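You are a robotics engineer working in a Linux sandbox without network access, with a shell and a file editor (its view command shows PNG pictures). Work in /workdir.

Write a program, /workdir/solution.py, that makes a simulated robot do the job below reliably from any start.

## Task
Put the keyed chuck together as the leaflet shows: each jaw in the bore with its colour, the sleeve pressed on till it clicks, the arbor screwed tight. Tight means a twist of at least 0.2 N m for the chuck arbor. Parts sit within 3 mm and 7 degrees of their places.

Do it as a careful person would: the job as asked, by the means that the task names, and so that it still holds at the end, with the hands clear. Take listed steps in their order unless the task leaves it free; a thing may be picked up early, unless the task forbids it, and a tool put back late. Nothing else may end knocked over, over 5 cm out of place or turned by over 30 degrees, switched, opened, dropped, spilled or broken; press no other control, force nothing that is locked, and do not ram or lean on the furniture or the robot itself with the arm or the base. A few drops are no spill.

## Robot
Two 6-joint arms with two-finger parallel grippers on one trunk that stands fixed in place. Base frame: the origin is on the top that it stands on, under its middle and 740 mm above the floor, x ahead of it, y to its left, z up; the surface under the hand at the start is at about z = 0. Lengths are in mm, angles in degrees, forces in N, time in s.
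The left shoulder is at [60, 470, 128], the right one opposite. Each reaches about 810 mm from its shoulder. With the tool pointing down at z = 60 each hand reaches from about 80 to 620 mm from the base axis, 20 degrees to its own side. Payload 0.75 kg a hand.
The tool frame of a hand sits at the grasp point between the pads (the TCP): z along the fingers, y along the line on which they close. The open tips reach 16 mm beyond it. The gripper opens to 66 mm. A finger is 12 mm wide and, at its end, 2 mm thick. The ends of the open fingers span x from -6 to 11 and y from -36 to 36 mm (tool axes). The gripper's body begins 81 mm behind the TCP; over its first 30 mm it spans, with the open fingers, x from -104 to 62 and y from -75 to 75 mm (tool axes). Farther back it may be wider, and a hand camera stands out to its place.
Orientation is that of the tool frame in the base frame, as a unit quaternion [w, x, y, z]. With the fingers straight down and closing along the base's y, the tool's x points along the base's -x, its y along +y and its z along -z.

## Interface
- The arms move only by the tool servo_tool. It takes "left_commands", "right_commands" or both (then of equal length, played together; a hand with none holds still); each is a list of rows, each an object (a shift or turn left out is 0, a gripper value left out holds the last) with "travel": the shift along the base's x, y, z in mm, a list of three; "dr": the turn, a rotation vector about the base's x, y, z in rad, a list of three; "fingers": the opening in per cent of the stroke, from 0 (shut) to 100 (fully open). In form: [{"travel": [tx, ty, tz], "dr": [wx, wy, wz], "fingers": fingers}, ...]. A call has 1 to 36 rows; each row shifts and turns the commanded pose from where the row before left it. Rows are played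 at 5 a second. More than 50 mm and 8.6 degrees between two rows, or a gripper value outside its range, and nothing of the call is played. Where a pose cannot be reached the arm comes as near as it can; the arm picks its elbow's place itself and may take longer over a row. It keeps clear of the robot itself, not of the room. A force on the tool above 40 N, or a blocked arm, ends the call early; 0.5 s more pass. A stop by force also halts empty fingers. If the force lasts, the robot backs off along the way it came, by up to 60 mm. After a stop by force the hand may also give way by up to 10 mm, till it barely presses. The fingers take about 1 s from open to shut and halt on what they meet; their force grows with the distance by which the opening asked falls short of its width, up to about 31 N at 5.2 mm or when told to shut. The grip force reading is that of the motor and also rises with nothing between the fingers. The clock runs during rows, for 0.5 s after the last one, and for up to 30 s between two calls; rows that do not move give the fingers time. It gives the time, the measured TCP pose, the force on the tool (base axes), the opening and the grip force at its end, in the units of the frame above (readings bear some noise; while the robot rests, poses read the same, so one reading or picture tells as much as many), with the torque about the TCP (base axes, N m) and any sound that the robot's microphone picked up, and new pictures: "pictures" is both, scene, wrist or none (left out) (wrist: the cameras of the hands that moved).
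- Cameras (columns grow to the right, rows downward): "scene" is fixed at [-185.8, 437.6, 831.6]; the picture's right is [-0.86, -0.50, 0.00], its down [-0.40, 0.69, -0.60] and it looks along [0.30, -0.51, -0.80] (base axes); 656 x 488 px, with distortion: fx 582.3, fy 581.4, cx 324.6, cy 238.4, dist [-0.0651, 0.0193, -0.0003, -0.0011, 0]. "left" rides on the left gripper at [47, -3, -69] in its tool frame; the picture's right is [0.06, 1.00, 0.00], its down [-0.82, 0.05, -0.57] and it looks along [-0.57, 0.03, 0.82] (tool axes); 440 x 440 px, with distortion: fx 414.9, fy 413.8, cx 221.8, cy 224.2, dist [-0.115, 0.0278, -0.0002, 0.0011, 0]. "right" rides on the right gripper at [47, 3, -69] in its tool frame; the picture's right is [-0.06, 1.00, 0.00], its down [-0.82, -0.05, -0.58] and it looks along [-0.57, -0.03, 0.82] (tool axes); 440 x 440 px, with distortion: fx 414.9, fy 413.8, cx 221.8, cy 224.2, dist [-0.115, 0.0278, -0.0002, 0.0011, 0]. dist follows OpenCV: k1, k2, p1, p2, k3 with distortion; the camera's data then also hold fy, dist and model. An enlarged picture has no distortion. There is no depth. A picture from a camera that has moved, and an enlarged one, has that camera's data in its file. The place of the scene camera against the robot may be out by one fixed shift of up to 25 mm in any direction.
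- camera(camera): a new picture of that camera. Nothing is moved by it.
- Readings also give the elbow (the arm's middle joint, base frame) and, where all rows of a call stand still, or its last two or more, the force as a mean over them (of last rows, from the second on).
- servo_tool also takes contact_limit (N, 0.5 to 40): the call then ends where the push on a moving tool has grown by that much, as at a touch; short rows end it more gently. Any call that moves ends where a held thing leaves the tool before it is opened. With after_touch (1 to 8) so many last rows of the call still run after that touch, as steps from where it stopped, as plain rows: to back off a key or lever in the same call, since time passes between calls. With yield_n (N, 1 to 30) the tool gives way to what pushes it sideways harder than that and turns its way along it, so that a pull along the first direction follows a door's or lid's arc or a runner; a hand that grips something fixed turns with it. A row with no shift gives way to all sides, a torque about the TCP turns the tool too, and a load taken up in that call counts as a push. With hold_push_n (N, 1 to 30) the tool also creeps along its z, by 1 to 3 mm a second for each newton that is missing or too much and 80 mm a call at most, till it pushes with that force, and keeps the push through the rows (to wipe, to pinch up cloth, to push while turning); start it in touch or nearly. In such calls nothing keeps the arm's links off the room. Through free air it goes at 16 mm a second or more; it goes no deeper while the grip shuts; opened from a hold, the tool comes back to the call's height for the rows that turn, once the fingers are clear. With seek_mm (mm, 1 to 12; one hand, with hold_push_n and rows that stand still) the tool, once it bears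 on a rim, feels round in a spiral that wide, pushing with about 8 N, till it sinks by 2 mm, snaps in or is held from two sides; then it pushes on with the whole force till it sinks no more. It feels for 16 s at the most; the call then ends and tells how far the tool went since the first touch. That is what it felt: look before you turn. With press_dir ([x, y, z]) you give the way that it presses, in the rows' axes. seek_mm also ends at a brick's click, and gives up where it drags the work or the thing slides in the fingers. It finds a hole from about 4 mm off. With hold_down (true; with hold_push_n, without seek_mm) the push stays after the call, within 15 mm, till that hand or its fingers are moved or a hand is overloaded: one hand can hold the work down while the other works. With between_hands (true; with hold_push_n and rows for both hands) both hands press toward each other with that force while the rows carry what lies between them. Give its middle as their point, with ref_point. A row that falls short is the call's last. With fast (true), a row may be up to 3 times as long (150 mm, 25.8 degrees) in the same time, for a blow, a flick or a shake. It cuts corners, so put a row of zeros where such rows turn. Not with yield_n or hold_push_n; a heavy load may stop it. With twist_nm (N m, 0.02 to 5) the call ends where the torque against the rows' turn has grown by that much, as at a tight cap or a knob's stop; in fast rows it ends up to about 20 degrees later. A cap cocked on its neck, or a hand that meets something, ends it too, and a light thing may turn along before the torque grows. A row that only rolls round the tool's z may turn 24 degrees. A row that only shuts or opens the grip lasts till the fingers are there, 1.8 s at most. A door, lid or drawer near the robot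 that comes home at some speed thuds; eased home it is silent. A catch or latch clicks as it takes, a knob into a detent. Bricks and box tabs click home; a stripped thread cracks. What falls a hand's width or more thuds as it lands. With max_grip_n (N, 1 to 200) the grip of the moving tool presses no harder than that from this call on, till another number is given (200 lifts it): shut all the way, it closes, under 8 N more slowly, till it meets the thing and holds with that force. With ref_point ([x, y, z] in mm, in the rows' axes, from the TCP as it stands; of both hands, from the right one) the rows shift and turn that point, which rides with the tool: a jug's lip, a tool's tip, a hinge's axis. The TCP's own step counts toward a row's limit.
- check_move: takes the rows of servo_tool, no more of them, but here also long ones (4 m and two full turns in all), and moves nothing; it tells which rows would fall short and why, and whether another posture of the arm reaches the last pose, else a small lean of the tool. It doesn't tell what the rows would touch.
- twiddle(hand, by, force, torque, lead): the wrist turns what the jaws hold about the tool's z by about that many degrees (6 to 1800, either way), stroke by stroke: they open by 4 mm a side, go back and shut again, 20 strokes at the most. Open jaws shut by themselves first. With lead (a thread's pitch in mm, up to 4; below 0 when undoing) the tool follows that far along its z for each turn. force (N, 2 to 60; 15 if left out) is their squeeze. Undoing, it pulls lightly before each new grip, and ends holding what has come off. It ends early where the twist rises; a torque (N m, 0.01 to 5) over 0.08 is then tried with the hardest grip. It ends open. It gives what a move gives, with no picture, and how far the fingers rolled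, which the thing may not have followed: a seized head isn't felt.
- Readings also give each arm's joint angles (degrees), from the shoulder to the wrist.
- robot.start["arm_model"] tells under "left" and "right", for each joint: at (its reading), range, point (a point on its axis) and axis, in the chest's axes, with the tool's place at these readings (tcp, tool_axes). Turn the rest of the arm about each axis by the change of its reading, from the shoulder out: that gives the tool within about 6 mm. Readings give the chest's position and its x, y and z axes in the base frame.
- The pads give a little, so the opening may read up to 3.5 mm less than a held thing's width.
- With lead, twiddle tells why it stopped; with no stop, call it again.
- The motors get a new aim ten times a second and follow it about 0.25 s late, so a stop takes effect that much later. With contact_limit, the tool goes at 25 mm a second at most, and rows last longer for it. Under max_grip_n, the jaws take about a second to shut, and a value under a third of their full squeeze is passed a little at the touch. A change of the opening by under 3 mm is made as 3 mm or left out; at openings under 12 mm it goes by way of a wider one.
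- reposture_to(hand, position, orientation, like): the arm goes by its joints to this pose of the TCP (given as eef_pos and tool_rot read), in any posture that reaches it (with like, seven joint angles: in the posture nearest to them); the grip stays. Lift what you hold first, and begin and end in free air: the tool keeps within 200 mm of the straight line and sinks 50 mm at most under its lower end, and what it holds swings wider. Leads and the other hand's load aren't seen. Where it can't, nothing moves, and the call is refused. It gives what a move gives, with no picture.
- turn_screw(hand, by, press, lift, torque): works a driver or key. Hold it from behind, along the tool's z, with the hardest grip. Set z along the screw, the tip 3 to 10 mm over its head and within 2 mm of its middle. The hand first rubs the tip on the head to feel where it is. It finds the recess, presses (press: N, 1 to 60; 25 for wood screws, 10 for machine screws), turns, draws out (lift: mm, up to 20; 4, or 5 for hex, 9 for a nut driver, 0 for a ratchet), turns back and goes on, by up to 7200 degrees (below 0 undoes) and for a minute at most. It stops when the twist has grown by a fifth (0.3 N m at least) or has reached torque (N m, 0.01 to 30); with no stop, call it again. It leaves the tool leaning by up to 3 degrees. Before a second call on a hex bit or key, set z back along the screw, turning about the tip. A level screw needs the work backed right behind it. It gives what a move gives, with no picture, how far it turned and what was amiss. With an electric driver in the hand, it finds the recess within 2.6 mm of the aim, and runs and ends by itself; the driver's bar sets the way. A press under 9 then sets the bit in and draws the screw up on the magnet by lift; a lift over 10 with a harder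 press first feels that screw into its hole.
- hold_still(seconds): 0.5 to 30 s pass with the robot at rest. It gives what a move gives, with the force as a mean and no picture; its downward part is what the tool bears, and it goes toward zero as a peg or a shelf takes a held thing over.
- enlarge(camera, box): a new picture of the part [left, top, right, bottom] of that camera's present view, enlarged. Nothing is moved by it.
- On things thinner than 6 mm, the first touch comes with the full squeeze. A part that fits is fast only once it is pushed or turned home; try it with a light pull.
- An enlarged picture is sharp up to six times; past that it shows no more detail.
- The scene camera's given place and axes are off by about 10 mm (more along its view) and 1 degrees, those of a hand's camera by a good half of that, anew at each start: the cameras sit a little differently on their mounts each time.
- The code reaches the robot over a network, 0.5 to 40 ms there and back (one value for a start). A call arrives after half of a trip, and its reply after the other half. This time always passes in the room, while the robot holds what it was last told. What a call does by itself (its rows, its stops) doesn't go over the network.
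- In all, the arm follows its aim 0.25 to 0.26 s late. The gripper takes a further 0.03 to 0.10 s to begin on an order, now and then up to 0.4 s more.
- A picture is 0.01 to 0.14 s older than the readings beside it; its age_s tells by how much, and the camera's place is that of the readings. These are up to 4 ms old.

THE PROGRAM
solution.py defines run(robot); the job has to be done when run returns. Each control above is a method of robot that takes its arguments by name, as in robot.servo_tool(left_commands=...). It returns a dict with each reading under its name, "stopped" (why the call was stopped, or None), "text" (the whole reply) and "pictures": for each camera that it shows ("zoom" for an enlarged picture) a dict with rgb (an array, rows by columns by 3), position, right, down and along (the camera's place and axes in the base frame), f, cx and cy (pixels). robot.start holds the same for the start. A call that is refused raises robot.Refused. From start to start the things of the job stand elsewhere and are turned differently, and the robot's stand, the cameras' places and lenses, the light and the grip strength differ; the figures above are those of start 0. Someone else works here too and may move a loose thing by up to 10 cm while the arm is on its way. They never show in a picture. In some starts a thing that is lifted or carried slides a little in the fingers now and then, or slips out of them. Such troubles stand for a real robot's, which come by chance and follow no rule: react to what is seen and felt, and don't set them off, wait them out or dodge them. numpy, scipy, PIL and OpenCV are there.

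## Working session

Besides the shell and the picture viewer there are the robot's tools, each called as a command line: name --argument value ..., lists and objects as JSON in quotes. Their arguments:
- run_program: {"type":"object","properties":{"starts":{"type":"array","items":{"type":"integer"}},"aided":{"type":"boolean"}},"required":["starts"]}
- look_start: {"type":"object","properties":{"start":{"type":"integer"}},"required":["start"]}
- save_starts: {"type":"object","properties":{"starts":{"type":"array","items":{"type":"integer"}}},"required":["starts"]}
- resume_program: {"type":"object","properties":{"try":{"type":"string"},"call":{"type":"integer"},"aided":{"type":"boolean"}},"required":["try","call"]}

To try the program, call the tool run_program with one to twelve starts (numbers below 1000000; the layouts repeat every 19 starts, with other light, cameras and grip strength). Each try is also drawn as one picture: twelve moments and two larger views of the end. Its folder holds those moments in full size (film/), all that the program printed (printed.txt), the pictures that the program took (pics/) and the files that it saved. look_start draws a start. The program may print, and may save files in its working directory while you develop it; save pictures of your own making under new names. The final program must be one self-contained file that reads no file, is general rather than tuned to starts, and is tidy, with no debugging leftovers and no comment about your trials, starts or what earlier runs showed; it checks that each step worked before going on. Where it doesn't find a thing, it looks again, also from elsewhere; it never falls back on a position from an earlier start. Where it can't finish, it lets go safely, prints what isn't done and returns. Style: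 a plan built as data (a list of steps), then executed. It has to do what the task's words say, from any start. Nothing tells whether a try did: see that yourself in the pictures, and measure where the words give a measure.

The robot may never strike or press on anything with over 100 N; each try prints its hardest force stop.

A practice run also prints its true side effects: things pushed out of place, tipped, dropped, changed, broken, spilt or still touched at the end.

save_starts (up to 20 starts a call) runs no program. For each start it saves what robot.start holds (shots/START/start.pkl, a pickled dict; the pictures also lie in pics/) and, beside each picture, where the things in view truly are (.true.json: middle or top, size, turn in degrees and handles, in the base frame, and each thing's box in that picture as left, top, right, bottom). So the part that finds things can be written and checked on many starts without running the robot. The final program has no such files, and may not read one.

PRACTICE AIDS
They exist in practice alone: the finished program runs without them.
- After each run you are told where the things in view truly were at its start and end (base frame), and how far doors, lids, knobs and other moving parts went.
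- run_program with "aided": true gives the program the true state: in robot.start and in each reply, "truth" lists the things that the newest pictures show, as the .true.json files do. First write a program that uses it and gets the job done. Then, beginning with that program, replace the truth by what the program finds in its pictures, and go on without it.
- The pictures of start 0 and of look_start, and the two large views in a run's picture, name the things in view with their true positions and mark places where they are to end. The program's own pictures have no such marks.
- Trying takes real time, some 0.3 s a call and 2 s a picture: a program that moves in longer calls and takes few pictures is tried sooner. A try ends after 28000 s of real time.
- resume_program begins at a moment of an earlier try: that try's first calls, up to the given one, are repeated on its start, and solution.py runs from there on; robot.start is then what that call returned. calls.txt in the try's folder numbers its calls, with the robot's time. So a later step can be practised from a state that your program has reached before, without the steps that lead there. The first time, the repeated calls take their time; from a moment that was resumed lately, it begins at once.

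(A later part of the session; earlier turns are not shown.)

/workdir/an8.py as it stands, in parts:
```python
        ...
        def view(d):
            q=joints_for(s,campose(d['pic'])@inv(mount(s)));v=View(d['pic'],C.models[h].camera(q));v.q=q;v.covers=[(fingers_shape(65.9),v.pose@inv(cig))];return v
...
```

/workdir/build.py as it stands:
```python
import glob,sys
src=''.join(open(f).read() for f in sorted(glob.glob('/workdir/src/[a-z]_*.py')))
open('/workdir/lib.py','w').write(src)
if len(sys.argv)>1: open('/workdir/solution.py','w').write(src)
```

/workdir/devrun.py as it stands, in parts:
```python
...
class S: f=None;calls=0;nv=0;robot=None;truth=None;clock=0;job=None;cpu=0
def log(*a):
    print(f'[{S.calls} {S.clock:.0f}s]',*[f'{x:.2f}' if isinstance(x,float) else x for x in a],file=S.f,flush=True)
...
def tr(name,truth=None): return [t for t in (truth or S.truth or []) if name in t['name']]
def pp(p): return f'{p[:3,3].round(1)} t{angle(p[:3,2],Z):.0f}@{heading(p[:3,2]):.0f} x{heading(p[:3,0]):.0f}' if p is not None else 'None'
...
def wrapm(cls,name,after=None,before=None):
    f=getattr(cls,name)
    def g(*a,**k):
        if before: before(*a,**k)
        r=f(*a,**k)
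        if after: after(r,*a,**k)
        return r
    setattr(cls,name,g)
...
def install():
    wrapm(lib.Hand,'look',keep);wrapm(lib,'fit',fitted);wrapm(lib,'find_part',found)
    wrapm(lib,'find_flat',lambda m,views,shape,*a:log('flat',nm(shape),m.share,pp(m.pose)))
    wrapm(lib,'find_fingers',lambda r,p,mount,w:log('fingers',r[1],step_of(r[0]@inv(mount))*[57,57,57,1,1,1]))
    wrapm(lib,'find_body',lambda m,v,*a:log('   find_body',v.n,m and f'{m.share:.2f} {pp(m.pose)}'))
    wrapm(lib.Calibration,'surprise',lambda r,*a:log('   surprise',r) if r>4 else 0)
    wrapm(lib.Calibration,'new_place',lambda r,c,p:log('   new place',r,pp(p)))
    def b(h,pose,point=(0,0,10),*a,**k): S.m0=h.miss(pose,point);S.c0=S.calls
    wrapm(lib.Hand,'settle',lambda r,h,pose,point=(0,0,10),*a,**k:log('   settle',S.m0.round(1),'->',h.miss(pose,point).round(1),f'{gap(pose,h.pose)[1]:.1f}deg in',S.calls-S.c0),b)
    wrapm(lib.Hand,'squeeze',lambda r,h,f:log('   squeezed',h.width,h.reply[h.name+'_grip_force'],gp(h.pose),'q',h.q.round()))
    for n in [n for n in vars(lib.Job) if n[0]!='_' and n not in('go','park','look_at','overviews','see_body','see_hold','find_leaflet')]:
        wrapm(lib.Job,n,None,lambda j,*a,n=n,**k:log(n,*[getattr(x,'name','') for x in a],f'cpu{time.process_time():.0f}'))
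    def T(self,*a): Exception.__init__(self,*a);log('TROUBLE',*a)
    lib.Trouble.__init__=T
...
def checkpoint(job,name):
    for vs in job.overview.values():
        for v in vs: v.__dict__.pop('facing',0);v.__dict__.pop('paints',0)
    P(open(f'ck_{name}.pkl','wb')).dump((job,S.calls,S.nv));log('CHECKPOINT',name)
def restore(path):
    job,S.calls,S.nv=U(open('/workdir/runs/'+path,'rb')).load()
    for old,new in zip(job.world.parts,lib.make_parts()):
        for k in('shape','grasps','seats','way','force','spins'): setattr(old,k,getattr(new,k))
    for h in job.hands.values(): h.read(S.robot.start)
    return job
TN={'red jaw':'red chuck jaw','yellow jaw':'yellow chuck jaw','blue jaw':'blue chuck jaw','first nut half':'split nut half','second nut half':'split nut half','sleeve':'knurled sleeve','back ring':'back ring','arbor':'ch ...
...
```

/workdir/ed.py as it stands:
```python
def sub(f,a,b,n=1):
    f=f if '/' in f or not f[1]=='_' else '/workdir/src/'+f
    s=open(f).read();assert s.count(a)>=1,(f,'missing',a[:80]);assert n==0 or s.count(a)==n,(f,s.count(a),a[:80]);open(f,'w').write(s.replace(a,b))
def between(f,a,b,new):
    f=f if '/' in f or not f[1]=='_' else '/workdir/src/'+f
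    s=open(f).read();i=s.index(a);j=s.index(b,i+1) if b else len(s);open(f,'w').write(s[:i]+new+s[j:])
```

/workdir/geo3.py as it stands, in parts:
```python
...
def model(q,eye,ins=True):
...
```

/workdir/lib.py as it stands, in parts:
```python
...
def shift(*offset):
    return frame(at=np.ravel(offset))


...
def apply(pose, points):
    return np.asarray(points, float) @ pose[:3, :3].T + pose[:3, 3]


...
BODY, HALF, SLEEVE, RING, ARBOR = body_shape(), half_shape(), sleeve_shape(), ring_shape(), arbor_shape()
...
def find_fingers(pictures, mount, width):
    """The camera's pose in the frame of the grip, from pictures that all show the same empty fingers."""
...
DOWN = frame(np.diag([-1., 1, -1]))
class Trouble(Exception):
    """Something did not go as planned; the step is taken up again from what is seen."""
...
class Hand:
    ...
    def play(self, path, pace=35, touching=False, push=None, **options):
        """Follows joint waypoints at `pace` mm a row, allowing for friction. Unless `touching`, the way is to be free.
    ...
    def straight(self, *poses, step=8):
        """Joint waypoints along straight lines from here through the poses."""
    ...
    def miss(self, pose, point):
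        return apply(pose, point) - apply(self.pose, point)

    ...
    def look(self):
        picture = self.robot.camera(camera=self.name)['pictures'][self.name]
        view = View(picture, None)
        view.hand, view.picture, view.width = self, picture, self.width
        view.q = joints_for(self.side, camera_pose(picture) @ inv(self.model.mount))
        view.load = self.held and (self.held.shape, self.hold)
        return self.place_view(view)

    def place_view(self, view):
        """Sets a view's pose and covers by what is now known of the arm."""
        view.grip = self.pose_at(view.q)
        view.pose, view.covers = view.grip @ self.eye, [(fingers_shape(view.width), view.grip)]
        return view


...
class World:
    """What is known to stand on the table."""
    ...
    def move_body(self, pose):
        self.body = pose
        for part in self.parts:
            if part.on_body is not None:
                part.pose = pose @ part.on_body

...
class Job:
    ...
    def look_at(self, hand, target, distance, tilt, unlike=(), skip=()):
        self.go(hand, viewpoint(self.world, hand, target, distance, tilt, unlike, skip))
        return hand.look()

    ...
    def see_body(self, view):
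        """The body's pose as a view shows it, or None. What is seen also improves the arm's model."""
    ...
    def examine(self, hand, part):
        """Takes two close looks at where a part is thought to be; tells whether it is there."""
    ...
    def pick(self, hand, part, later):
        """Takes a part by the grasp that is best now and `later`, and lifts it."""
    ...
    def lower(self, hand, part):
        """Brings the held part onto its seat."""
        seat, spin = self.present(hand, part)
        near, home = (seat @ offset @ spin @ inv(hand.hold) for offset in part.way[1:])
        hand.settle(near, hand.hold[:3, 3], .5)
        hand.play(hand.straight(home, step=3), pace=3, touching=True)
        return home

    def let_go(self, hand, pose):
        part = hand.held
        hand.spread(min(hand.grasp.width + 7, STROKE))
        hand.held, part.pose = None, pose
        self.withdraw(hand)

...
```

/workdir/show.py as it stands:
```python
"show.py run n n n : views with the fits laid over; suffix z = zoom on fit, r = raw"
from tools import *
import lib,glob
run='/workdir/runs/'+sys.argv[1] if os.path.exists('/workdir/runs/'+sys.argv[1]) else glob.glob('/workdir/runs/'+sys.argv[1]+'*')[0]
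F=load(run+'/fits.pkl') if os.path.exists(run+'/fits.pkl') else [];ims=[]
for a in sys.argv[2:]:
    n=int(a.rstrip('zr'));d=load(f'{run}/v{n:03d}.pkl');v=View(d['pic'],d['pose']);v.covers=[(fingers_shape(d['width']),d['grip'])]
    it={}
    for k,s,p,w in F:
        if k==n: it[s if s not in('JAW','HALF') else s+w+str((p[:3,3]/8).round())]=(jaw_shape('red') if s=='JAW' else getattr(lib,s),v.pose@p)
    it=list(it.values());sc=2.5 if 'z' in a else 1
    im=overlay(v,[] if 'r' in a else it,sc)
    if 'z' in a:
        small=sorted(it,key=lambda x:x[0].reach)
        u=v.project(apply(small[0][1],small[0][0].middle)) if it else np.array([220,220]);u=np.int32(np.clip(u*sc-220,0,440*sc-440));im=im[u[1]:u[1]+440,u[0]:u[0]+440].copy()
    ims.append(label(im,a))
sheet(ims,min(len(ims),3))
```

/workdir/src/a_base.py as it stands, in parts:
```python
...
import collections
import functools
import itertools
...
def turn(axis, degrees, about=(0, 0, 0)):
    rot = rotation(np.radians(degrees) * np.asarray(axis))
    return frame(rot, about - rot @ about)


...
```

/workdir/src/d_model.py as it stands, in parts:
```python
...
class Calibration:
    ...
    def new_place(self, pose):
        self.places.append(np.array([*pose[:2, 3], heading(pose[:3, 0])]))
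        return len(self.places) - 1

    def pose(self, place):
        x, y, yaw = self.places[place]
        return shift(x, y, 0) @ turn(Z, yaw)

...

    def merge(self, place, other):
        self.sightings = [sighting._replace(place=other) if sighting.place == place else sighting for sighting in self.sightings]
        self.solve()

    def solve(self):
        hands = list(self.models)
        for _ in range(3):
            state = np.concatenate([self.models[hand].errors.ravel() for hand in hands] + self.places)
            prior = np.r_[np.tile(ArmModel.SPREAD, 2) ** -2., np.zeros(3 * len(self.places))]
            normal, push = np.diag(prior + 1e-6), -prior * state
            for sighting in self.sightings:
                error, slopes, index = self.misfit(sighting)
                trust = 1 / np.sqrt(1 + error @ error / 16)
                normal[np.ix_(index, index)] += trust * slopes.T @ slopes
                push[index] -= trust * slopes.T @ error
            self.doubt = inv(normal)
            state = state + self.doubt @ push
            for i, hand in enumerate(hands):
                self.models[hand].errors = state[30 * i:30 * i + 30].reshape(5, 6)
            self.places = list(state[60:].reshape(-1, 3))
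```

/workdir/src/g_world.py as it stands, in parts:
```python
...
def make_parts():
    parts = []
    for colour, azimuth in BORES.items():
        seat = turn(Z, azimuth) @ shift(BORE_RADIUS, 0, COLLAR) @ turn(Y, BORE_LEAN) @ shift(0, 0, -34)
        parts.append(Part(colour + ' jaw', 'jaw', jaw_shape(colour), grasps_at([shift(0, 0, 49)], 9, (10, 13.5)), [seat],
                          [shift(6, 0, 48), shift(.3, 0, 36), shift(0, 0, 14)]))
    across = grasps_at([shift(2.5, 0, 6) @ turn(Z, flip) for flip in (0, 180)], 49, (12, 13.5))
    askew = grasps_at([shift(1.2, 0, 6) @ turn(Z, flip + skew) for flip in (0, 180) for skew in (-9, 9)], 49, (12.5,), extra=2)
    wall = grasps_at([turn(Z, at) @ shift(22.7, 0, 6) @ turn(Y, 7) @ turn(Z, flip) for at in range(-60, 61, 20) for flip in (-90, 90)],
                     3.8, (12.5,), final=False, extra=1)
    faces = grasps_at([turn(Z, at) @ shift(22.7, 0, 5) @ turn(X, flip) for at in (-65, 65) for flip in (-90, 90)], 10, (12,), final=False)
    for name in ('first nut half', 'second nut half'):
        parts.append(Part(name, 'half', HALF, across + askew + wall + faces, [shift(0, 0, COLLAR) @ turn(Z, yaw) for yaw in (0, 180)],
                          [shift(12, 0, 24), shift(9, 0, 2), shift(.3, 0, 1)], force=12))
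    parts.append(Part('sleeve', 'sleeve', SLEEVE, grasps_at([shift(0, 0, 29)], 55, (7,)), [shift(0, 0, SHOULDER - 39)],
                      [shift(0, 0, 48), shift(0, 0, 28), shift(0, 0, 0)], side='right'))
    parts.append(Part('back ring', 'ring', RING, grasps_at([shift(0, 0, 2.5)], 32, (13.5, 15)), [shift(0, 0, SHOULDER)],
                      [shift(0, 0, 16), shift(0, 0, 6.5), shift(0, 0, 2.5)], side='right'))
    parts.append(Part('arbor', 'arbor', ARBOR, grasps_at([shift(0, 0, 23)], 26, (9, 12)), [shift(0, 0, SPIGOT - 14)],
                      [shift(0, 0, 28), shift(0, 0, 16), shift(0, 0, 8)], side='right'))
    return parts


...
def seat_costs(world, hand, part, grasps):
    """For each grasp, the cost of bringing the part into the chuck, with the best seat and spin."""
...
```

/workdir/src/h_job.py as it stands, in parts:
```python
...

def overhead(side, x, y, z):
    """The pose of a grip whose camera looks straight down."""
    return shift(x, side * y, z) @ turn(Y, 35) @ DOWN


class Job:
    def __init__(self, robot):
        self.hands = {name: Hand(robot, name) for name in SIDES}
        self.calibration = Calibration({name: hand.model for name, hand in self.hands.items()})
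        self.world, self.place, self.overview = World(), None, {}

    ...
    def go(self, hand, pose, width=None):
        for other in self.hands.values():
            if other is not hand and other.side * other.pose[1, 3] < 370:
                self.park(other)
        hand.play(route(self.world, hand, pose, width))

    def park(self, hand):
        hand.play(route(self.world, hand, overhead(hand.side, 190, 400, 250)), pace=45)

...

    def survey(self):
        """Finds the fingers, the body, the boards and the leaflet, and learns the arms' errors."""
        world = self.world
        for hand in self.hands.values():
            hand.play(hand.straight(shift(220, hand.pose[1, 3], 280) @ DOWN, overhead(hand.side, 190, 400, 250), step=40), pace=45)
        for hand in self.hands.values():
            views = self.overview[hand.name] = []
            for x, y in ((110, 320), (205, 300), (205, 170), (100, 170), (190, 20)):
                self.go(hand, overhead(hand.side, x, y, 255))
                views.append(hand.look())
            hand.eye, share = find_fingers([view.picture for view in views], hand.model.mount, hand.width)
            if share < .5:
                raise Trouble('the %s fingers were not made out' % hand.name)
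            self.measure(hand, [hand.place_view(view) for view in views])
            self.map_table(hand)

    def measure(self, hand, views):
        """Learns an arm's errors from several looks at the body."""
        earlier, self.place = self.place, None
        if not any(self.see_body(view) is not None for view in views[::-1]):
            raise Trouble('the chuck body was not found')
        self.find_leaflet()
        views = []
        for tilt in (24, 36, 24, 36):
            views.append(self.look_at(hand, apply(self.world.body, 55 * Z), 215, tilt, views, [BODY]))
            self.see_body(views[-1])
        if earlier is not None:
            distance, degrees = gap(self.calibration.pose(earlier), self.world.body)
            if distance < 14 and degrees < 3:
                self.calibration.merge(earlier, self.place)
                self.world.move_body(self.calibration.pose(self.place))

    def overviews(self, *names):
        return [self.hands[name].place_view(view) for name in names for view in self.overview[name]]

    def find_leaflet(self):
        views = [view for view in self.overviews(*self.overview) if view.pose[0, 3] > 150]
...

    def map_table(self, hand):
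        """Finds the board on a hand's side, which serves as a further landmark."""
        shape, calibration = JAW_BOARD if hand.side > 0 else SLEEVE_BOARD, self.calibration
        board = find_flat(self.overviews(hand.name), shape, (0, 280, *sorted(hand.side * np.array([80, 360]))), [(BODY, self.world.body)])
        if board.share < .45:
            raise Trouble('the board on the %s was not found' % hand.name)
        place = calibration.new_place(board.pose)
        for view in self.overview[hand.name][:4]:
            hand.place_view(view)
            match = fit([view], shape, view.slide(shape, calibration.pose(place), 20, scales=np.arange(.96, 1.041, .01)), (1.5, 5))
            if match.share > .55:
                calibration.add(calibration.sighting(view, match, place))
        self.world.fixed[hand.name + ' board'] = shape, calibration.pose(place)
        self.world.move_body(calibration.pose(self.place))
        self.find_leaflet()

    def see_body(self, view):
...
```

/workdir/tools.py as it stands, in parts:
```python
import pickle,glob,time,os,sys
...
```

```bash
cd /workdir; cat runs/015_start12/out.txt | cut -c1-210
```

```text
[0 0s] survey cpu1
[12 15s] fingers 0.91 [-0.13 -0.2  -0.28 -3.17  3.37 -5.73]
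[12 15s] measure left  cpu1
[12 15s]    find_body 5 0.81 [171.5  -6.2  -0.7] t4@47 x-9
[12 15s]    new place 0 [171.5  -6.2  -0.7] t4@47 x-9
[12 15s]    fit see_body BODY v[5] sh0.81 p0.99 n504 d[-0. -0. -0.] r[-0.  0.  0.]
[12 15s] flat LEAFLET 0.86 [404.1  -3.2   1.4] t0@-96 x-90
[14 18s]    fit see_body BODY v[6] sh0.80 p0.98 n500 d[4.6 1.9 2.2] r[0.4 0.  0. ]
[14 18s]    fit see_body BODY v[6] sh0.80 p0.98 n499 d[0.1 0.1 0.1] r[-0.  0.  0.]
[16 21s]    fit see_body BODY v[7] sh0.78 p0.88 n522 d[-0.3 -4.4  2.7] r[ 0.4  0.7 -0.1]
[16 21s]    fit see_body BODY v[7] sh0.78 p0.88 n522 d[ 0.  -0.1  0.2] r[ 0.  0. -0.]
[18 24s]    fit see_body BODY v[8] sh0.74 p0.94 n513 d[ 3.3 -4.7  3.9] r[-0.8  0.5  0.1]
[18 24s]    fit see_body BODY v[8] sh0.74 p0.94 n513 d[ 0.1 -0.1  0. ] r[ 0.  0. -0.]
[20 26s]    fit see_body BODY v[9] sh0.85 p0.98 n492 d[-1.  -0.8  0.8] r[-0.2  0.1 -0.2]
[20 26s]    fit see_body BODY v[9] sh0.85 p0.98 n492 d[-0.1 -0.1  0. ] r[-0. -0. -0.]
[20 26s] map_table left cpu4
[20 26s] flat JAW_BOARD 0.83 [177.1 197.4   2.6] t0@-56 x-82
[20 26s]    new place 1 [177.1 197.4   2.6] t0@-56 x-82
[20 26s]    fit map_table JAW_BOARD v[1] sh0.80 p0.50 n142 d[ 0.3  0.2 -0.8] r[0.4 0.1 0.1]
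[20 26s]    fit map_table JAW_BOARD v[2] sh0.80 p0.50 n149 d[-0.1 -0.2 -0.4] r[ 0.4 -0.4 -0.1]
[20 26s]    fit map_table JAW_BOARD v[3] sh0.84 p0.50 n272 d[0.1 0.2 1.5] r[0.1 0.1 0.1]
[20 26s]    fit map_table JAW_BOARD v[4] sh0.81 p0.50 n272 d[-0.6  0.2  1.5] r[-0.   0.1 -0.1]
[20 26s] flat LEAFLET 0.88 [412.1  -2.    0. ] t0@-154 x-90
[31 42s] fingers 0.90 [-0.04 -0.17  0.35 -8.57 -3.38  2.88]
[31 42s] measure right  cpu7
[31 42s]    find_body 14 0.82 [166.2  17.5  13.3] t5@-20 x-11
[31 42s]    new place 2 [166.2  17.5  13.3] t5@-20 x-11
[31 42s]    fit see_body BODY v[14] sh0.82 p0.99 n530 d[-0.1  0.   0. ] r[0. 0. 0.]
[31 42s] flat LEAFLET 0.66 [415.5  -0.6  -3. ] t1@-68 x-90
[33 46s]    fit see_body BODY v[15] sh0.80 p0.97 n527 d[-1.5 -1.5  3.2] r[ 1.1  0.5 -0.6]
[33 46s]    fit see_body BODY v[15] sh0.80 p0.97 n527 d[-0.  -0.1  0.1] r[ 0.   0.  -0.1]
[35 48s]    fit see_body BODY v[16] sh0.82 p0.93 n512 d[-0.3 -2.3  2.7] r[-0.2  0.3  0.2]
[35 48s]    fit see_body BODY v[16] sh0.81 p0.93 n514 d[ 0.  -0.1  0.2] r[-0.  0.  0.]
[37 53s]    fit see_body BODY v[17] sh0.78 p0.95 n521 d[-1.1  1.7  2.3] r[ 0.1  0.2 -0. ]
[37 53s]    fit see_body BODY v[17] sh0.77 p0.95 n521 d[-0.1  0.1  0.2] r[0. 0. 0.]
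[39 55s]    fit see_body BODY v[18] sh0.82 p0.98 n503 d[-1.1 -0.3  0.5] r[-0.   0.5 -0.1]
[39 55s]    fit see_body BODY v[18] sh0.81 p0.98 n503 d[-0.4 -0.1  0.1] r[-0.   0.1 -0. ]
[39 55s] map_table right cpu10
[39 55s] flat SLEEVE_BOARD 0.90 [ 166.  -182.8    2.7] t0@146 x-95
[39 55s]    new place 3 [ 166.  -182.8    2.7] t0@146 x-95
[39 55s]    fit map_table SLEEVE_BOARD v[10] sh0.87 p0.50 n108 d[-0.3 -0.5  0.6] r[-0.2 -0.4 -0.2]
[39 55s]    fit map_table SLEEVE_BOARD v[11] sh0.87 p0.50 n113 d[0.2 0.  0.6] r[-0.1  0.5  0.1]
[39 55s]    fit map_table SLEEVE_BOARD v[12] sh0.89 p0.50 n214 d[ 0.4 -0.3  1.1] r[ 0.1 -0.   0. ]
[39 55s]    fit map_table SLEEVE_BOARD v[13] sh0.90 p0.50 n230 d[-0.5 -0.2  1. ] r[-0.1 -0.3 -0. ]
[39 55s] flat LEAFLET 0.64 [412.7  -2.7  -0.4] t0@-113 x-90
[39 55s] CHECKPOINT survey
[39 55s] [200.8   1.7   0. ] t0@0 x-10 [188.0, 10.0, 50.0] [401.0, -13.0, 133.0]
[39 55s] examine left red jaw cpu13
[44 68s]    found JAW 0.61 [214. 261.  36.] t2;
[44 68s] pick left red jaw  cpu14
[47 73s]    fit pick JAW v[21] sh0.66 p0.91 n84 d[-1.1 -0.7  0.1] r[-0.4 -0.3 -0. ]
[49 75s]    settle [-0.2  1.1 -1.1] -> [-0.1  0.6  0.2] 0.3deg in 1
[56 81s]    settle [ 0.1 -2.3  0.2] -> [-0.9 -0.2 -0. ] 0.3deg in 6
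[57 82s]    squeezed 8.20 29.80 [209.3 260.2  70.6] lean3@176 y92 q [ 55. -11. 134.   1.  54.  57.]
[59 84s]    fit see_hold JAW v[22] sh0.58 p0.94 n91 d[-0.2  0.2  0.3] r[0.4 0.6 0. ]
[59 84s] lower left red jaw cpu16
[59 84s] present left red jaw cpu16
[61 88s]    fit see_hold JAW v[23] sh0.48 p0.96 n91 d[-0.3  0.6  0.2] r[-0.1  0.7 -0.1]
[61 88s]    fit see_body BODY v[23] sh0.20 p0.13 n401 d[-3.4  7.3 -2.2] r[-0.2 -0.3  0.1]
[61 88s]    find_body 23 0.70 [197.3  16.5  -1.3] t0@115 x-8
[61 88s]    fit see_body BODY v[23] sh0.69 p0.83 n364 d[-0.   0.  -0.2] r[-0.1  0.  -0.1]
[63 89s]    fit see_hold JAW v[24] sh0.54 p0.99 n91 d[-0.   0.3  0.3] r[ 0.9  0.2 -0.1]
[63 89s]    fit see_body BODY v[24] sh0.73 p0.94 n406 d[-0.4 -0.1 -0.8] r[-0.2 -0.  -0.2]
[63 89s]    fit see_body BODY v[24] sh0.73 p0.95 n405 d[-0.2  0.1 -0.2] r[-0. -0. -0.]
[69 96s]    settle [ 0.5 -2.6 -3.7] -> [ 0.7  0.4 -0.7] 0.4deg in 5
[70 96s]    fit see_hold JAW v[25] sh0.61 p0.96 n90 d[ 0.1  1.1 -0.1] r[ 2.7 -0.2 -0. ]
[70 96s]    fit see_body BODY v[25] sh0.74 p0.87 n326 d[-0.1 -0.2  0.4] r[-0.   0.1 -0. ]
[70 96s]    fit see_body BODY v[25] sh0.74 p0.87 n327 d[-0.1 -0.2  0.1] r[-0.  0. -0.]
[75 101s]    settle [-0.8 -0.9  0.7] -> [-0.7 -0.2  0.2] 0.3deg in 4
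[76 101s]    fit see_hold JAW v[26] sh0.60 p0.97 n90 d[0.2 0.8 0. ] r[ 1.1 -0.4  0.1]
[76 101s]    fit see_body BODY v[26] sh0.77 p0.84 n347 d[-0.2  0.2  0.3] r[-0.1 -0.3 -0.1]
[76 101s]    fit see_body BODY v[26] sh0.77 p0.86 n346 d[-0.2  0.1  0.1] r[-0. -0. -0.]
[83 106s]    settle [-1.4 -1.1  0.3] -> [3.  1.1 0.7] 0.7deg in 7
[84 108s] home miss [-0.15 -0.1  -1.96]
[85 108s] let_go left  cpu18
[86 109s] withdraw left cpu18
[88 111s]    fit see_body BODY v[28] sh0.76 p0.87 n405 d[ 0.  -0.1  0.2] r[-0.2 -0.1 -0.1]
[88 111s]    fit see_body BODY v[28] sh0.76 p0.88 n404 d[-0.  -0.1  0.1] r[-0. -0.  0.]
[88 111s] [{'name': 'red chuck jaw', 'centre': [189.0, 22.0, 56.0], 'size': [9.0, 9.0, 54.0], 'yaw': 168.0, 'tilt': 15, 'foot_top_z': [29.0, 83.0]}] [184.8  15.5  27.8] t13@81 x81
[88 111s] examine left yellow jaw cpu19
[92 115s]    found JAW 0.53 [215. 198.  35.] t1;
[92 115s]    found JAW 0.27 [223. 201.  14.] t92; 0.19 [199. 203.   6.] t77; 0.00 [213. 219.   8.] t78;
[92 115s] pick left yellow jaw  cpu20
[95 122s]    fit pick JAW v[31] sh0.62 p0.36 n84 d[-0.9 -0.3  0.2] r[-0.4 -0.9  0. ]
[97 123s]    settle [ 0.4  1.7 -0.7] -> [ 0.2  0.1 -0.3] 0.7deg in 1
[102 128s]    settle [-0.1 -1.9  1.3] -> [-0.1  0.7 -0.2] 0.9deg in 4
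[103 129s]    squeezed 8.20 30.10 [212.2 195.5  71.7] lean28@-102 y-10 q [ 68.  15. 107. -10.  83. -27.]
[105 130s]    fit see_hold JAW v[32] sh0.44 p0.68 n29 d[-0.   0.1  0.1] r[-0.1 -0.   0. ]
[105 130s] lower left yellow jaw cpu22
[105 130s] present left yellow jaw cpu22
[107 135s]    fit see_hold JAW v[33] sh0.46 p0.42 n33 d[-0.2 -0.   0.1] r[-0.2  0.4  0. ]
[107 135s]    fit see_body BODY v[33] sh0.74 p0.96 n227 d[-0.4 -0.   0.2] r[ 0.3 -0.2 -0.1]
[107 135s]    fit see_body BODY v[33] sh0.73 p0.96 n228 d[-0.1 -0.  -0. ] r[ 0.1 -0.  -0. ]
[113 142s]    settle [ 1.2 -1.1  3.6] -> [-0.6 -0.7  0.6] 0.2deg in 5
[114 142s]    fit see_hold JAW v[34] sh0.35 p0.43 n29 d[-0.  -0.1  0.1] r[0.1 0.  0. ]
[114 142s]    fit see_body BODY v[34] sh0.80 p0.96 n203 d[-0.4  0.5  0.8] r[ 0.4 -0.1  0.1]
[114 142s]    fit see_body BODY v[34] sh0.78 p0.96 n203 d[-0.2  0.2  0.1] r[ 0.1  0.  -0. ]
[116 144s]    settle [ 0.8  0.1 -4.1] -> [ 0.5 -0.  -0.7] 0.2deg in 1
[117 144s]    fit see_hold JAW v[35] sh0.45 p0.66 n29 d[-0.4 -0.2  0.4] r[ 0.2 -0.4  0. ]
[117 144s]    fit see_body BODY v[35] sh0.80 p0.96 n208 d[0.1 0.1 0.7] r[ 0.3 -0.1  0.2]
[117 144s]    fit see_body BODY v[35] sh0.79 p0.96 n210 d[0.1 0.  0.2] r[ 0.1  0.  -0. ]
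[123 148s]    settle [ 1.1 -0.1 -1. ] -> [0.3 0.4 0.3] 0.3deg in 6
[124 150s] home miss [-0.92 -0.02 -3.13]
[125 150s] let_go left  cpu23
[126 151s] withdraw left cpu23
[128 153s]    fit see_body BODY v[37] sh0.74 p0.96 n319 d[-0.2 -0.1  0.2] r[ 0.1 -0.1 -0.1]
[128 153s]    fit see_body BODY v[37] sh0.73 p0.96 n320 d[-0.1 -0.1  0. ] r[ 0. -0. -0.]
[128 153s] [{'name': 'yellow chuck jaw', 'centre': [176.0, 5.0, 56.0], 'size': [9.0, 9.0, 54.0], 'yaw': 43.0, 'tilt': 15, 'foot_top_z': [28.0, 84.0]}] [179.    6.7  27.8] t13@-159 x-159
[128 153s] examine left blue jaw cpu24
[132 157s]    found JAW 0.61 [221. 144.  36.] t1;
[132 157s] pick left blue jaw  cpu25
[135 163s]    fit pick JAW v[40] sh0.66 p0.83 n84 d[-0.1  1.3  0.8] r[ 0.5 -0.  -0. ]
[137 165s]    settle [-0.9  2.5 -2.8] -> [-0.   0.6  0. ] 0.4deg in 1
[143 170s]    settle [ 2.2 -1.9 -0. ] -> [ 0.5  0.1 -0.1] 0.3deg in 5
[144 171s]    squeezed 8.20 29.60 [220.6 142.3  72.1] lean1@-45 y8 q [ 62.   9. 110.   4.  61. -20.]
[146 173s]    fit see_hold JAW v[41] sh0.63 p0.93 n87 d[0.4 0.5 0.3] r[-0.5 -0.9 -0. ]
[146 173s] lower left blue jaw cpu27
[146 173s] present left blue jaw cpu27
[148 176s]    fit see_hold JAW v[42] sh0.62 p0.94 n86 d[-0.2  0.1  0.6] r[0.1 0.3 0. ]
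[148 176s]    fit see_body BODY v[42] sh0.78 p0.92 n301 d[ 0.4 -0.4  0.6] r[-0.  -0.2 -0.4]
[148 176s]    fit see_body BODY v[42] sh0.77 p0.93 n304 d[ 0.1 -0.1  0.1] r[-0. -0. -0.]
[149 180s]    settle [-0.   0.2 -0.4] -> [-0.   0.2 -0.4] 0.3deg in 0
[150 180s]    fit see_hold JAW v[43] sh0.68 p0.94 n87 d[-0.1  0.1  0.5] r[-0.1  0.1  0. ]
[150 180s]    fit see_body BODY v[43] sh0.76 p0.82 n233 d[-0.6  0.9  0.4] r[ 0.1 -0.  -0.3]
[150 180s]    fit see_body BODY v[43] sh0.75 p0.85 n234 d[-0.5  0.5  0. ] r[ 0. -0. -0.]
[157 186s]    settle [-3.  -0.1 -3.3] -> [ 0.3  0.2 -0.2] 0.4deg in 6
[158 186s]    fit see_hold JAW v[44] sh0.65 p0.98 n90 d[0.3 0.3 0.3] r[ 0.3 -0.5 -0.1]
[158 186s]    fit see_body BODY v[44] sh0.74 p0.85 n282 d[-0.5  0.7  0.7] r[ 0.2  0.1 -0.2]
[158 186s]    fit see_body BODY v[44] sh0.73 p0.85 n282 d[-0.4  0.4  0.2] r[ 0.  0. -0.]
[158 186s]    settle [-0.3 -0.3 -0.2] -> [-0.3 -0.3 -0.2] 0.6deg in 0
[159 190s] home miss [-0.32 -1.07 -2.17]
[160 190s] let_go left  cpu28
[161 191s] withdraw left cpu28
[163 193s]    fit see_body BODY v[46] sh0.74 p0.87 n314 d[-0.2  0.2 -0.1] r[ 0.1 -0.  -0.4]
[163 193s]    fit see_body BODY v[46] sh0.73 p0.87 n313 d[-0.2  0.2  0. ] r[ 0.  0. -0.]
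[163 193s] [{'name': 'blue chuck jaw', 'centre': [197.0, 2.0, 56.0], 'size': [9.0, 9.0, 54.0], 'yaw': -65.0, 'tilt': 17, 'foot_top_z': [29.0, 84.0]}] [190.    5.4  27.8] t13@-39 x-39
[163 193s] CHECKPOINT jaws
[163 193s] end real 129.04 cpu 28.03
```

```bash
cd /workdir; python show.py 015 21 26z 27r 33 35z 46
```

```text
(no output)
```

View /workdir/tmp/a.png

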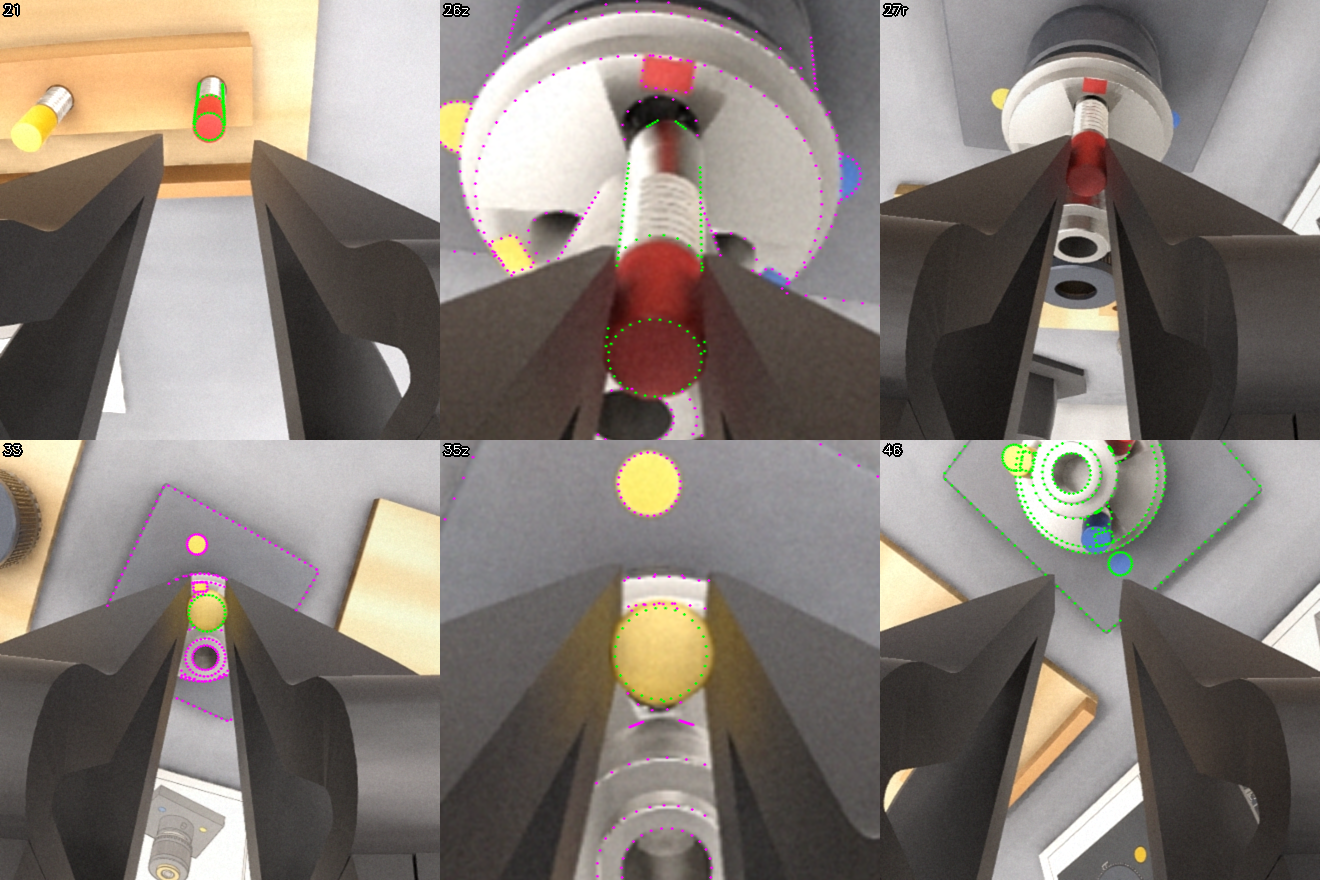

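```bash
cd /workdir; cat > t.py <<'E'
from ed import *
sub('g_world.py','[shift(12, 0, 24), shift(9, 0, 2), shift(.3, 0, 1)]','[shift(17, 0, 25), shift(14, 0, 2.5), shift(.3, 0, 1.5)]')
sub('/workdir/devrun.py','''    def T(self,*a)''','''    def sb(h,commands,*a,**k): S.q0=h.q.copy();S.u0=h.slack.copy()
    def sa(r,h,commands,*a,**k):
        if len(commands):
            SENDS.append(dict(h=h.name,q0=S.q0,u0=S.u0,cmd=np.array(commands),q=h.q.copy(),ok=r,who=sys._getframe(3).f_code.co_name,call=S.calls,F=h.reply[h.name+'_contact_force'],T=h.reply[h.name+'_ft_torque']));pickle.dump(SENDS,open('sends.pkl','wb'))
    wrapm(lib.Hand,'send',sa,sb)
    def T(self,*a)''')
sub('/workdir/devrun.py','FITS=[]','FITS=[];SENDS=[]')
E
python t.py; python build.py
cat > solution.py <<'E'
import sys; sys.path.insert(0,'/workdir')
from devrun import *
@guard
def run(robot):
    job=restore('015_start12/ck_jaws.pkl');w=job.world
    for part in w.parts[3:5]:
        hand=job.hands['left']
        job.examine(hand,part)
        job.pick(hand,part,seat_costs(w,hand,part,part.grasps)[0])
        if 'second' in part.name: part.way[-1]=shift(4.5,0,1.5)
        home=job.lower(hand,part);log('home miss',hand.miss(home,hand.hold[:3,3]));hand.look()
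        job.let_go(hand,w.body@part.seat);part.on_body=part.seat
        v=job.look_at(hand,apply(w.body,70*Z),150,12,(),[BODY]);job.see_body(v);log(tr(TN[part.name]),pp(part.pose))
    checkpoint(job,'halves')
E
```

```text
(no output)
```

resume_program --try "015_start12" --call 163 --aided true

```text
start 12: the program ran to its end; ended at 199 s after 4 calls; force stops 0; side effects: none; picture: runs/016_start12/film.png
truly, at the start (base frame, mm): chuck body on its stand middle [188.0, 10.0, 50.0], turned -9.0 degrees; red chuck jaw middle [210.0, 253.0, 36.0], turned -83.0 degrees; yellow chuck jaw middle [217.0, 198.0, 36.0], turned -83.0 degrees; blue chuck jaw middle [223.0, 143.0, 36.0], turned -83.0 degrees; split nut half middle [98.0, 167.0, 14.0], turned -23.0 degrees; split nut half middle [131.0, 289.0, 11.0], turned 112.0 degrees; back ring middle [116.0, -224.0, 20.0], turned -92.0 degrees; knurled sleeve middle [175.0, -118.0, 28.0], turned 173.0 degrees; chuck arbor middle [216.0, -288.0, 14.0], turned -97.0 degrees; chuck leaflet middle [401.0, -13.0, 133.0], turned -92.0 degrees; jaw board middle [172.0, 193.0, 16.0], turned -83.0 degrees; sleeve board middle [158.0, -178.0, 13.0], turned -92.0 degrees
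truly, at the end (base frame, mm): chuck body on its stand middle [188.0, 10.0, 50.0], turned -9.0 degrees; red chuck jaw middle [189.0, 22.0, 56.0], turned 168.0 degrees; yellow chuck jaw middle [176.0, 5.0, 56.0], turned 43.0 degrees; split nut half middle [155.0, 141.0, 14.0], turned 2.0 degrees; split nut half middle [130.0, 289.0, 11.0], turned 111.0 degrees; back ring middle [116.0, -224.0, 20.0], turned -92.0 degrees; knurled sleeve middle [175.0, -118.0, 28.0], turned 173.0 degrees; chuck arbor middle [216.0, -288.0, 14.0], turned -97.0 degrees; jaw board middle [172.0, 193.0, 16.0], turned -83.0 degrees; sleeve board middle [158.0, -178.0, 13.0], turned -92.0 degrees; chuck leaflet middle [401.0, -13.0, 133.0], turned -92.0 degrees
^^^^^^^^^^^^^^^^^^^^^^^^^^^^^^^^^^^^^^^^^^^^^^^^^
  File "/workdir/devrun.py", line 29, in g
    r=f(*a,**k)
  File "/workdir/lib.py", line 1312, in pick
    cost, grips = reach_costs(self.world, hand, part, part.pose, part.grasps)
                  ~~~~~~~~~~~^^^^^^^^^^^^^^^^^^^^^^^^^^^^^^^^^^^^^^^^^^^^^^^^
  File "/workdir/lib.py", line 1104, in reach_costs
    spun = upright_frame(part, pose) @ part.spins
           ~~~~~~~~~~~~~~~~~~~~~~~~~~^~~~~~~~~~~~
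ValueError: matmul: Input operand 0 does not have enough dimensions (has 0, gufunc core with signature (n?,k),(k,m?)->(n?,m?) requires 1)
```

```bash
cd /workdir; cat > o <<'E'
#!/bin/bash
# o [run prefix] : log without routine body fits
d=$(ls -d runs/${1:-*}* | tail -1); echo $d; grep -v 'fit see_body.*sh0.[5-9]\|fit map_table' $d/out.txt | cut -c1-${W:-220}
E
chmod +x o; ./o
```

```text
runs/016_start12
[163 0s] examine left first nut half cpu1
[167 199s]    found HALF 0.20 [ 97. 168.  12.] t12;
[167 199s]    found HALF 0.26 [114. 191.  10.] t158; 0.23 [ 95. 171.   4.] t171; 0.06 [104. 158.  19.] t90;
[167 199s] pick left first nut half  cpu5
[167 199s] Traceback (most recent call last):
  File "/workdir/devrun.py", line 104, in run
    try: f(begin(robot))
         ~^^^^^^^^^^^^^^
  File "solution.py", line 9, in run
    job.pick(hand,part,seat_costs(w,hand,part,part.grasps)[0])
    ~~~~~~~~^^^^^^^^^^^^^^^^^^^^^^^^^^^^^^^^^^^^^^^^^^^^^^^^^^
  File "/workdir/devrun.py", line 29, in g
    r=f(*a,**k)
  File "/workdir/lib.py", line 1312, in pick
    cost, grips = reach_costs(self.world, hand, part, part.pose, part.grasps)
                  ~~~~~~~~~~~^^^^^^^^^^^^^^^^^^^^^^^^^^^^^^^^^^^^^^^^^^^^^^^^
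  File "/workdir/lib.py", line 1104, in reach_costs
    spun = upright_frame(part, pose) @ part.spins
           ~~~~~~~~~~~~~~~~~~~~~~~~~~^~~~~~~~~~~~
ValueError: matmul: Input operand 0 does not have enough dimensions (has 0, gufunc core with signature (n?,k),(k,m?)->(n?,m?) requires 1)

[167 199s] end real 79.61 cpu 5.40
```

```bash
cd /workdir; cat > t.py <<'E'
from ed import *
between('d_model.py','    def merge(self','    def solve(self)','')
between('h_job.py','    def survey(self):','    def overviews(','''    def survey(self):
        """Finds the fingers, the body, the boards and the leaflet, and learns the arms' errors."""
        for hand in self.hands.values():
            hand.play(hand.straight(shift(220, hand.pose[1, 3], 280) @ DOWN, overhead(190, 400 * hand.side, 250), step=40), pace=45)
        for hand in self.hands.values():
            spots = ((110, 320), (205, 300), (205, 170), (100, 170), (190, 20))
            views = self.overview[hand.name] = self.sweep(hand, [(x, y * hand.side) for x, y in spots], 255)
            hand.eye, share = find_fingers([view.picture for view in views], hand.model.mount, hand.width)
            if share < .5:
                raise Trouble('the %s fingers were not made out' % hand.name)
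            self.measure(hand)
            self.find_board(hand)
        for hand in self.hands.values():
            self.see_body(self.look_at(hand, apply(self.world.body, 55 * Z), 200, 24, (), [BODY]))
        self.find_leaflet()

    def sweep(self, hand, spots, height):
        """Pictures from above those of the spots that the hand can get to."""
        views = []
        for x, y in spots:
            with contextlib.suppress(Trouble):
                self.go(hand, overhead(x, y, height))
                views.append(hand.look())
        return views

    def measure(self, hand):
        """Learns an arm's errors from several looks at the body."""
        self.place, views = None, []
        if not any(self.see_body(view) is not None for view in self.overviews(hand.name)[::-1]):
            raise Trouble('the chuck body was not found')
        self.find_leaflet()
        for tilt in (24, 36, 24, 36):
            views.append(self.look_at(hand, apply(self.world.body, 55 * Z), 215, tilt, views, [BODY]))
            self.see_body(views[-1])

''')
sub('h_job.py','''def overhead(side, x, y, z):''','''def overhead(x, y, z):''')
sub('h_job.py','shift(x, side * y, z) @ turn(Y, 35)','shift(x, y, z) @ turn(Y, 35)')
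sub('h_job.py','overhead(hand.side, 190, 400, 250)','overhead(190, 400 * hand.side, 250)')
sub('h_job.py','def map_table(self','def find_board(self')
sub('h_job.py','''        place = calibration.new_place(board.pose)
''','''        place = calibration.new_place(board.pose)
        self.boards[hand.name + ' board'] = shape, place
''')
sub('h_job.py','''        self.world.fixed[hand.name + ' board'] = shape, calibration.pose(place)
        self.world.move_body(calibration.pose(self.place))
        self.find_leaflet()
''','''        self.update()

    def update(self):
        self.world.move_body(self.calibration.pose(self.place))
        self.world.fixed.update({name: (shape, self.calibration.pose(place)) for name, (shape, place) in self.boards.items()})
''')
sub('h_job.py','''        world.move_body(calibration.pose(self.place))
        hand.place_view(view)''','''        self.update()
        hand.place_view(view)''')
sub('h_job.py','self.world, self.place, self.overview = World(), None, {}','self.world, self.place, self.boards, self.overview = World(), None, {}, {}')
sub('a_base.py','import functools','import contextlib\nimport functools')
sub('/workdir/devrun.py',"'see_hold','find_leaflet'","'see_hold','find_leaflet','update','withdraw'")
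sub('/workdir/o','fit map_table','fit find_board')
E
python t.py; python build.py
cat > solution.py <<'E'
import sys; sys.path.insert(0,'/workdir')
from devrun import *
@guard
def run(robot):
    job=Job(robot);job.survey();w=job.world
    for hand in job.hands.values():
        s=hand.side
        job.overview[hand.name]+=job.sweep(hand,[(x,y*s) for x,y in((205,150),(85,150),(85,245),(205,245),(205,340),(85,340))],170)
    log(pp(w.body),tr('body',S.truth0)[0]['centre'],pp(w.fixed['leaflet'][1]),tr('leaflet',S.truth0)[0]['centre'])
    job.truth=S.truth0;checkpoint(job,'survey')
E
```

```text
(no output)
```

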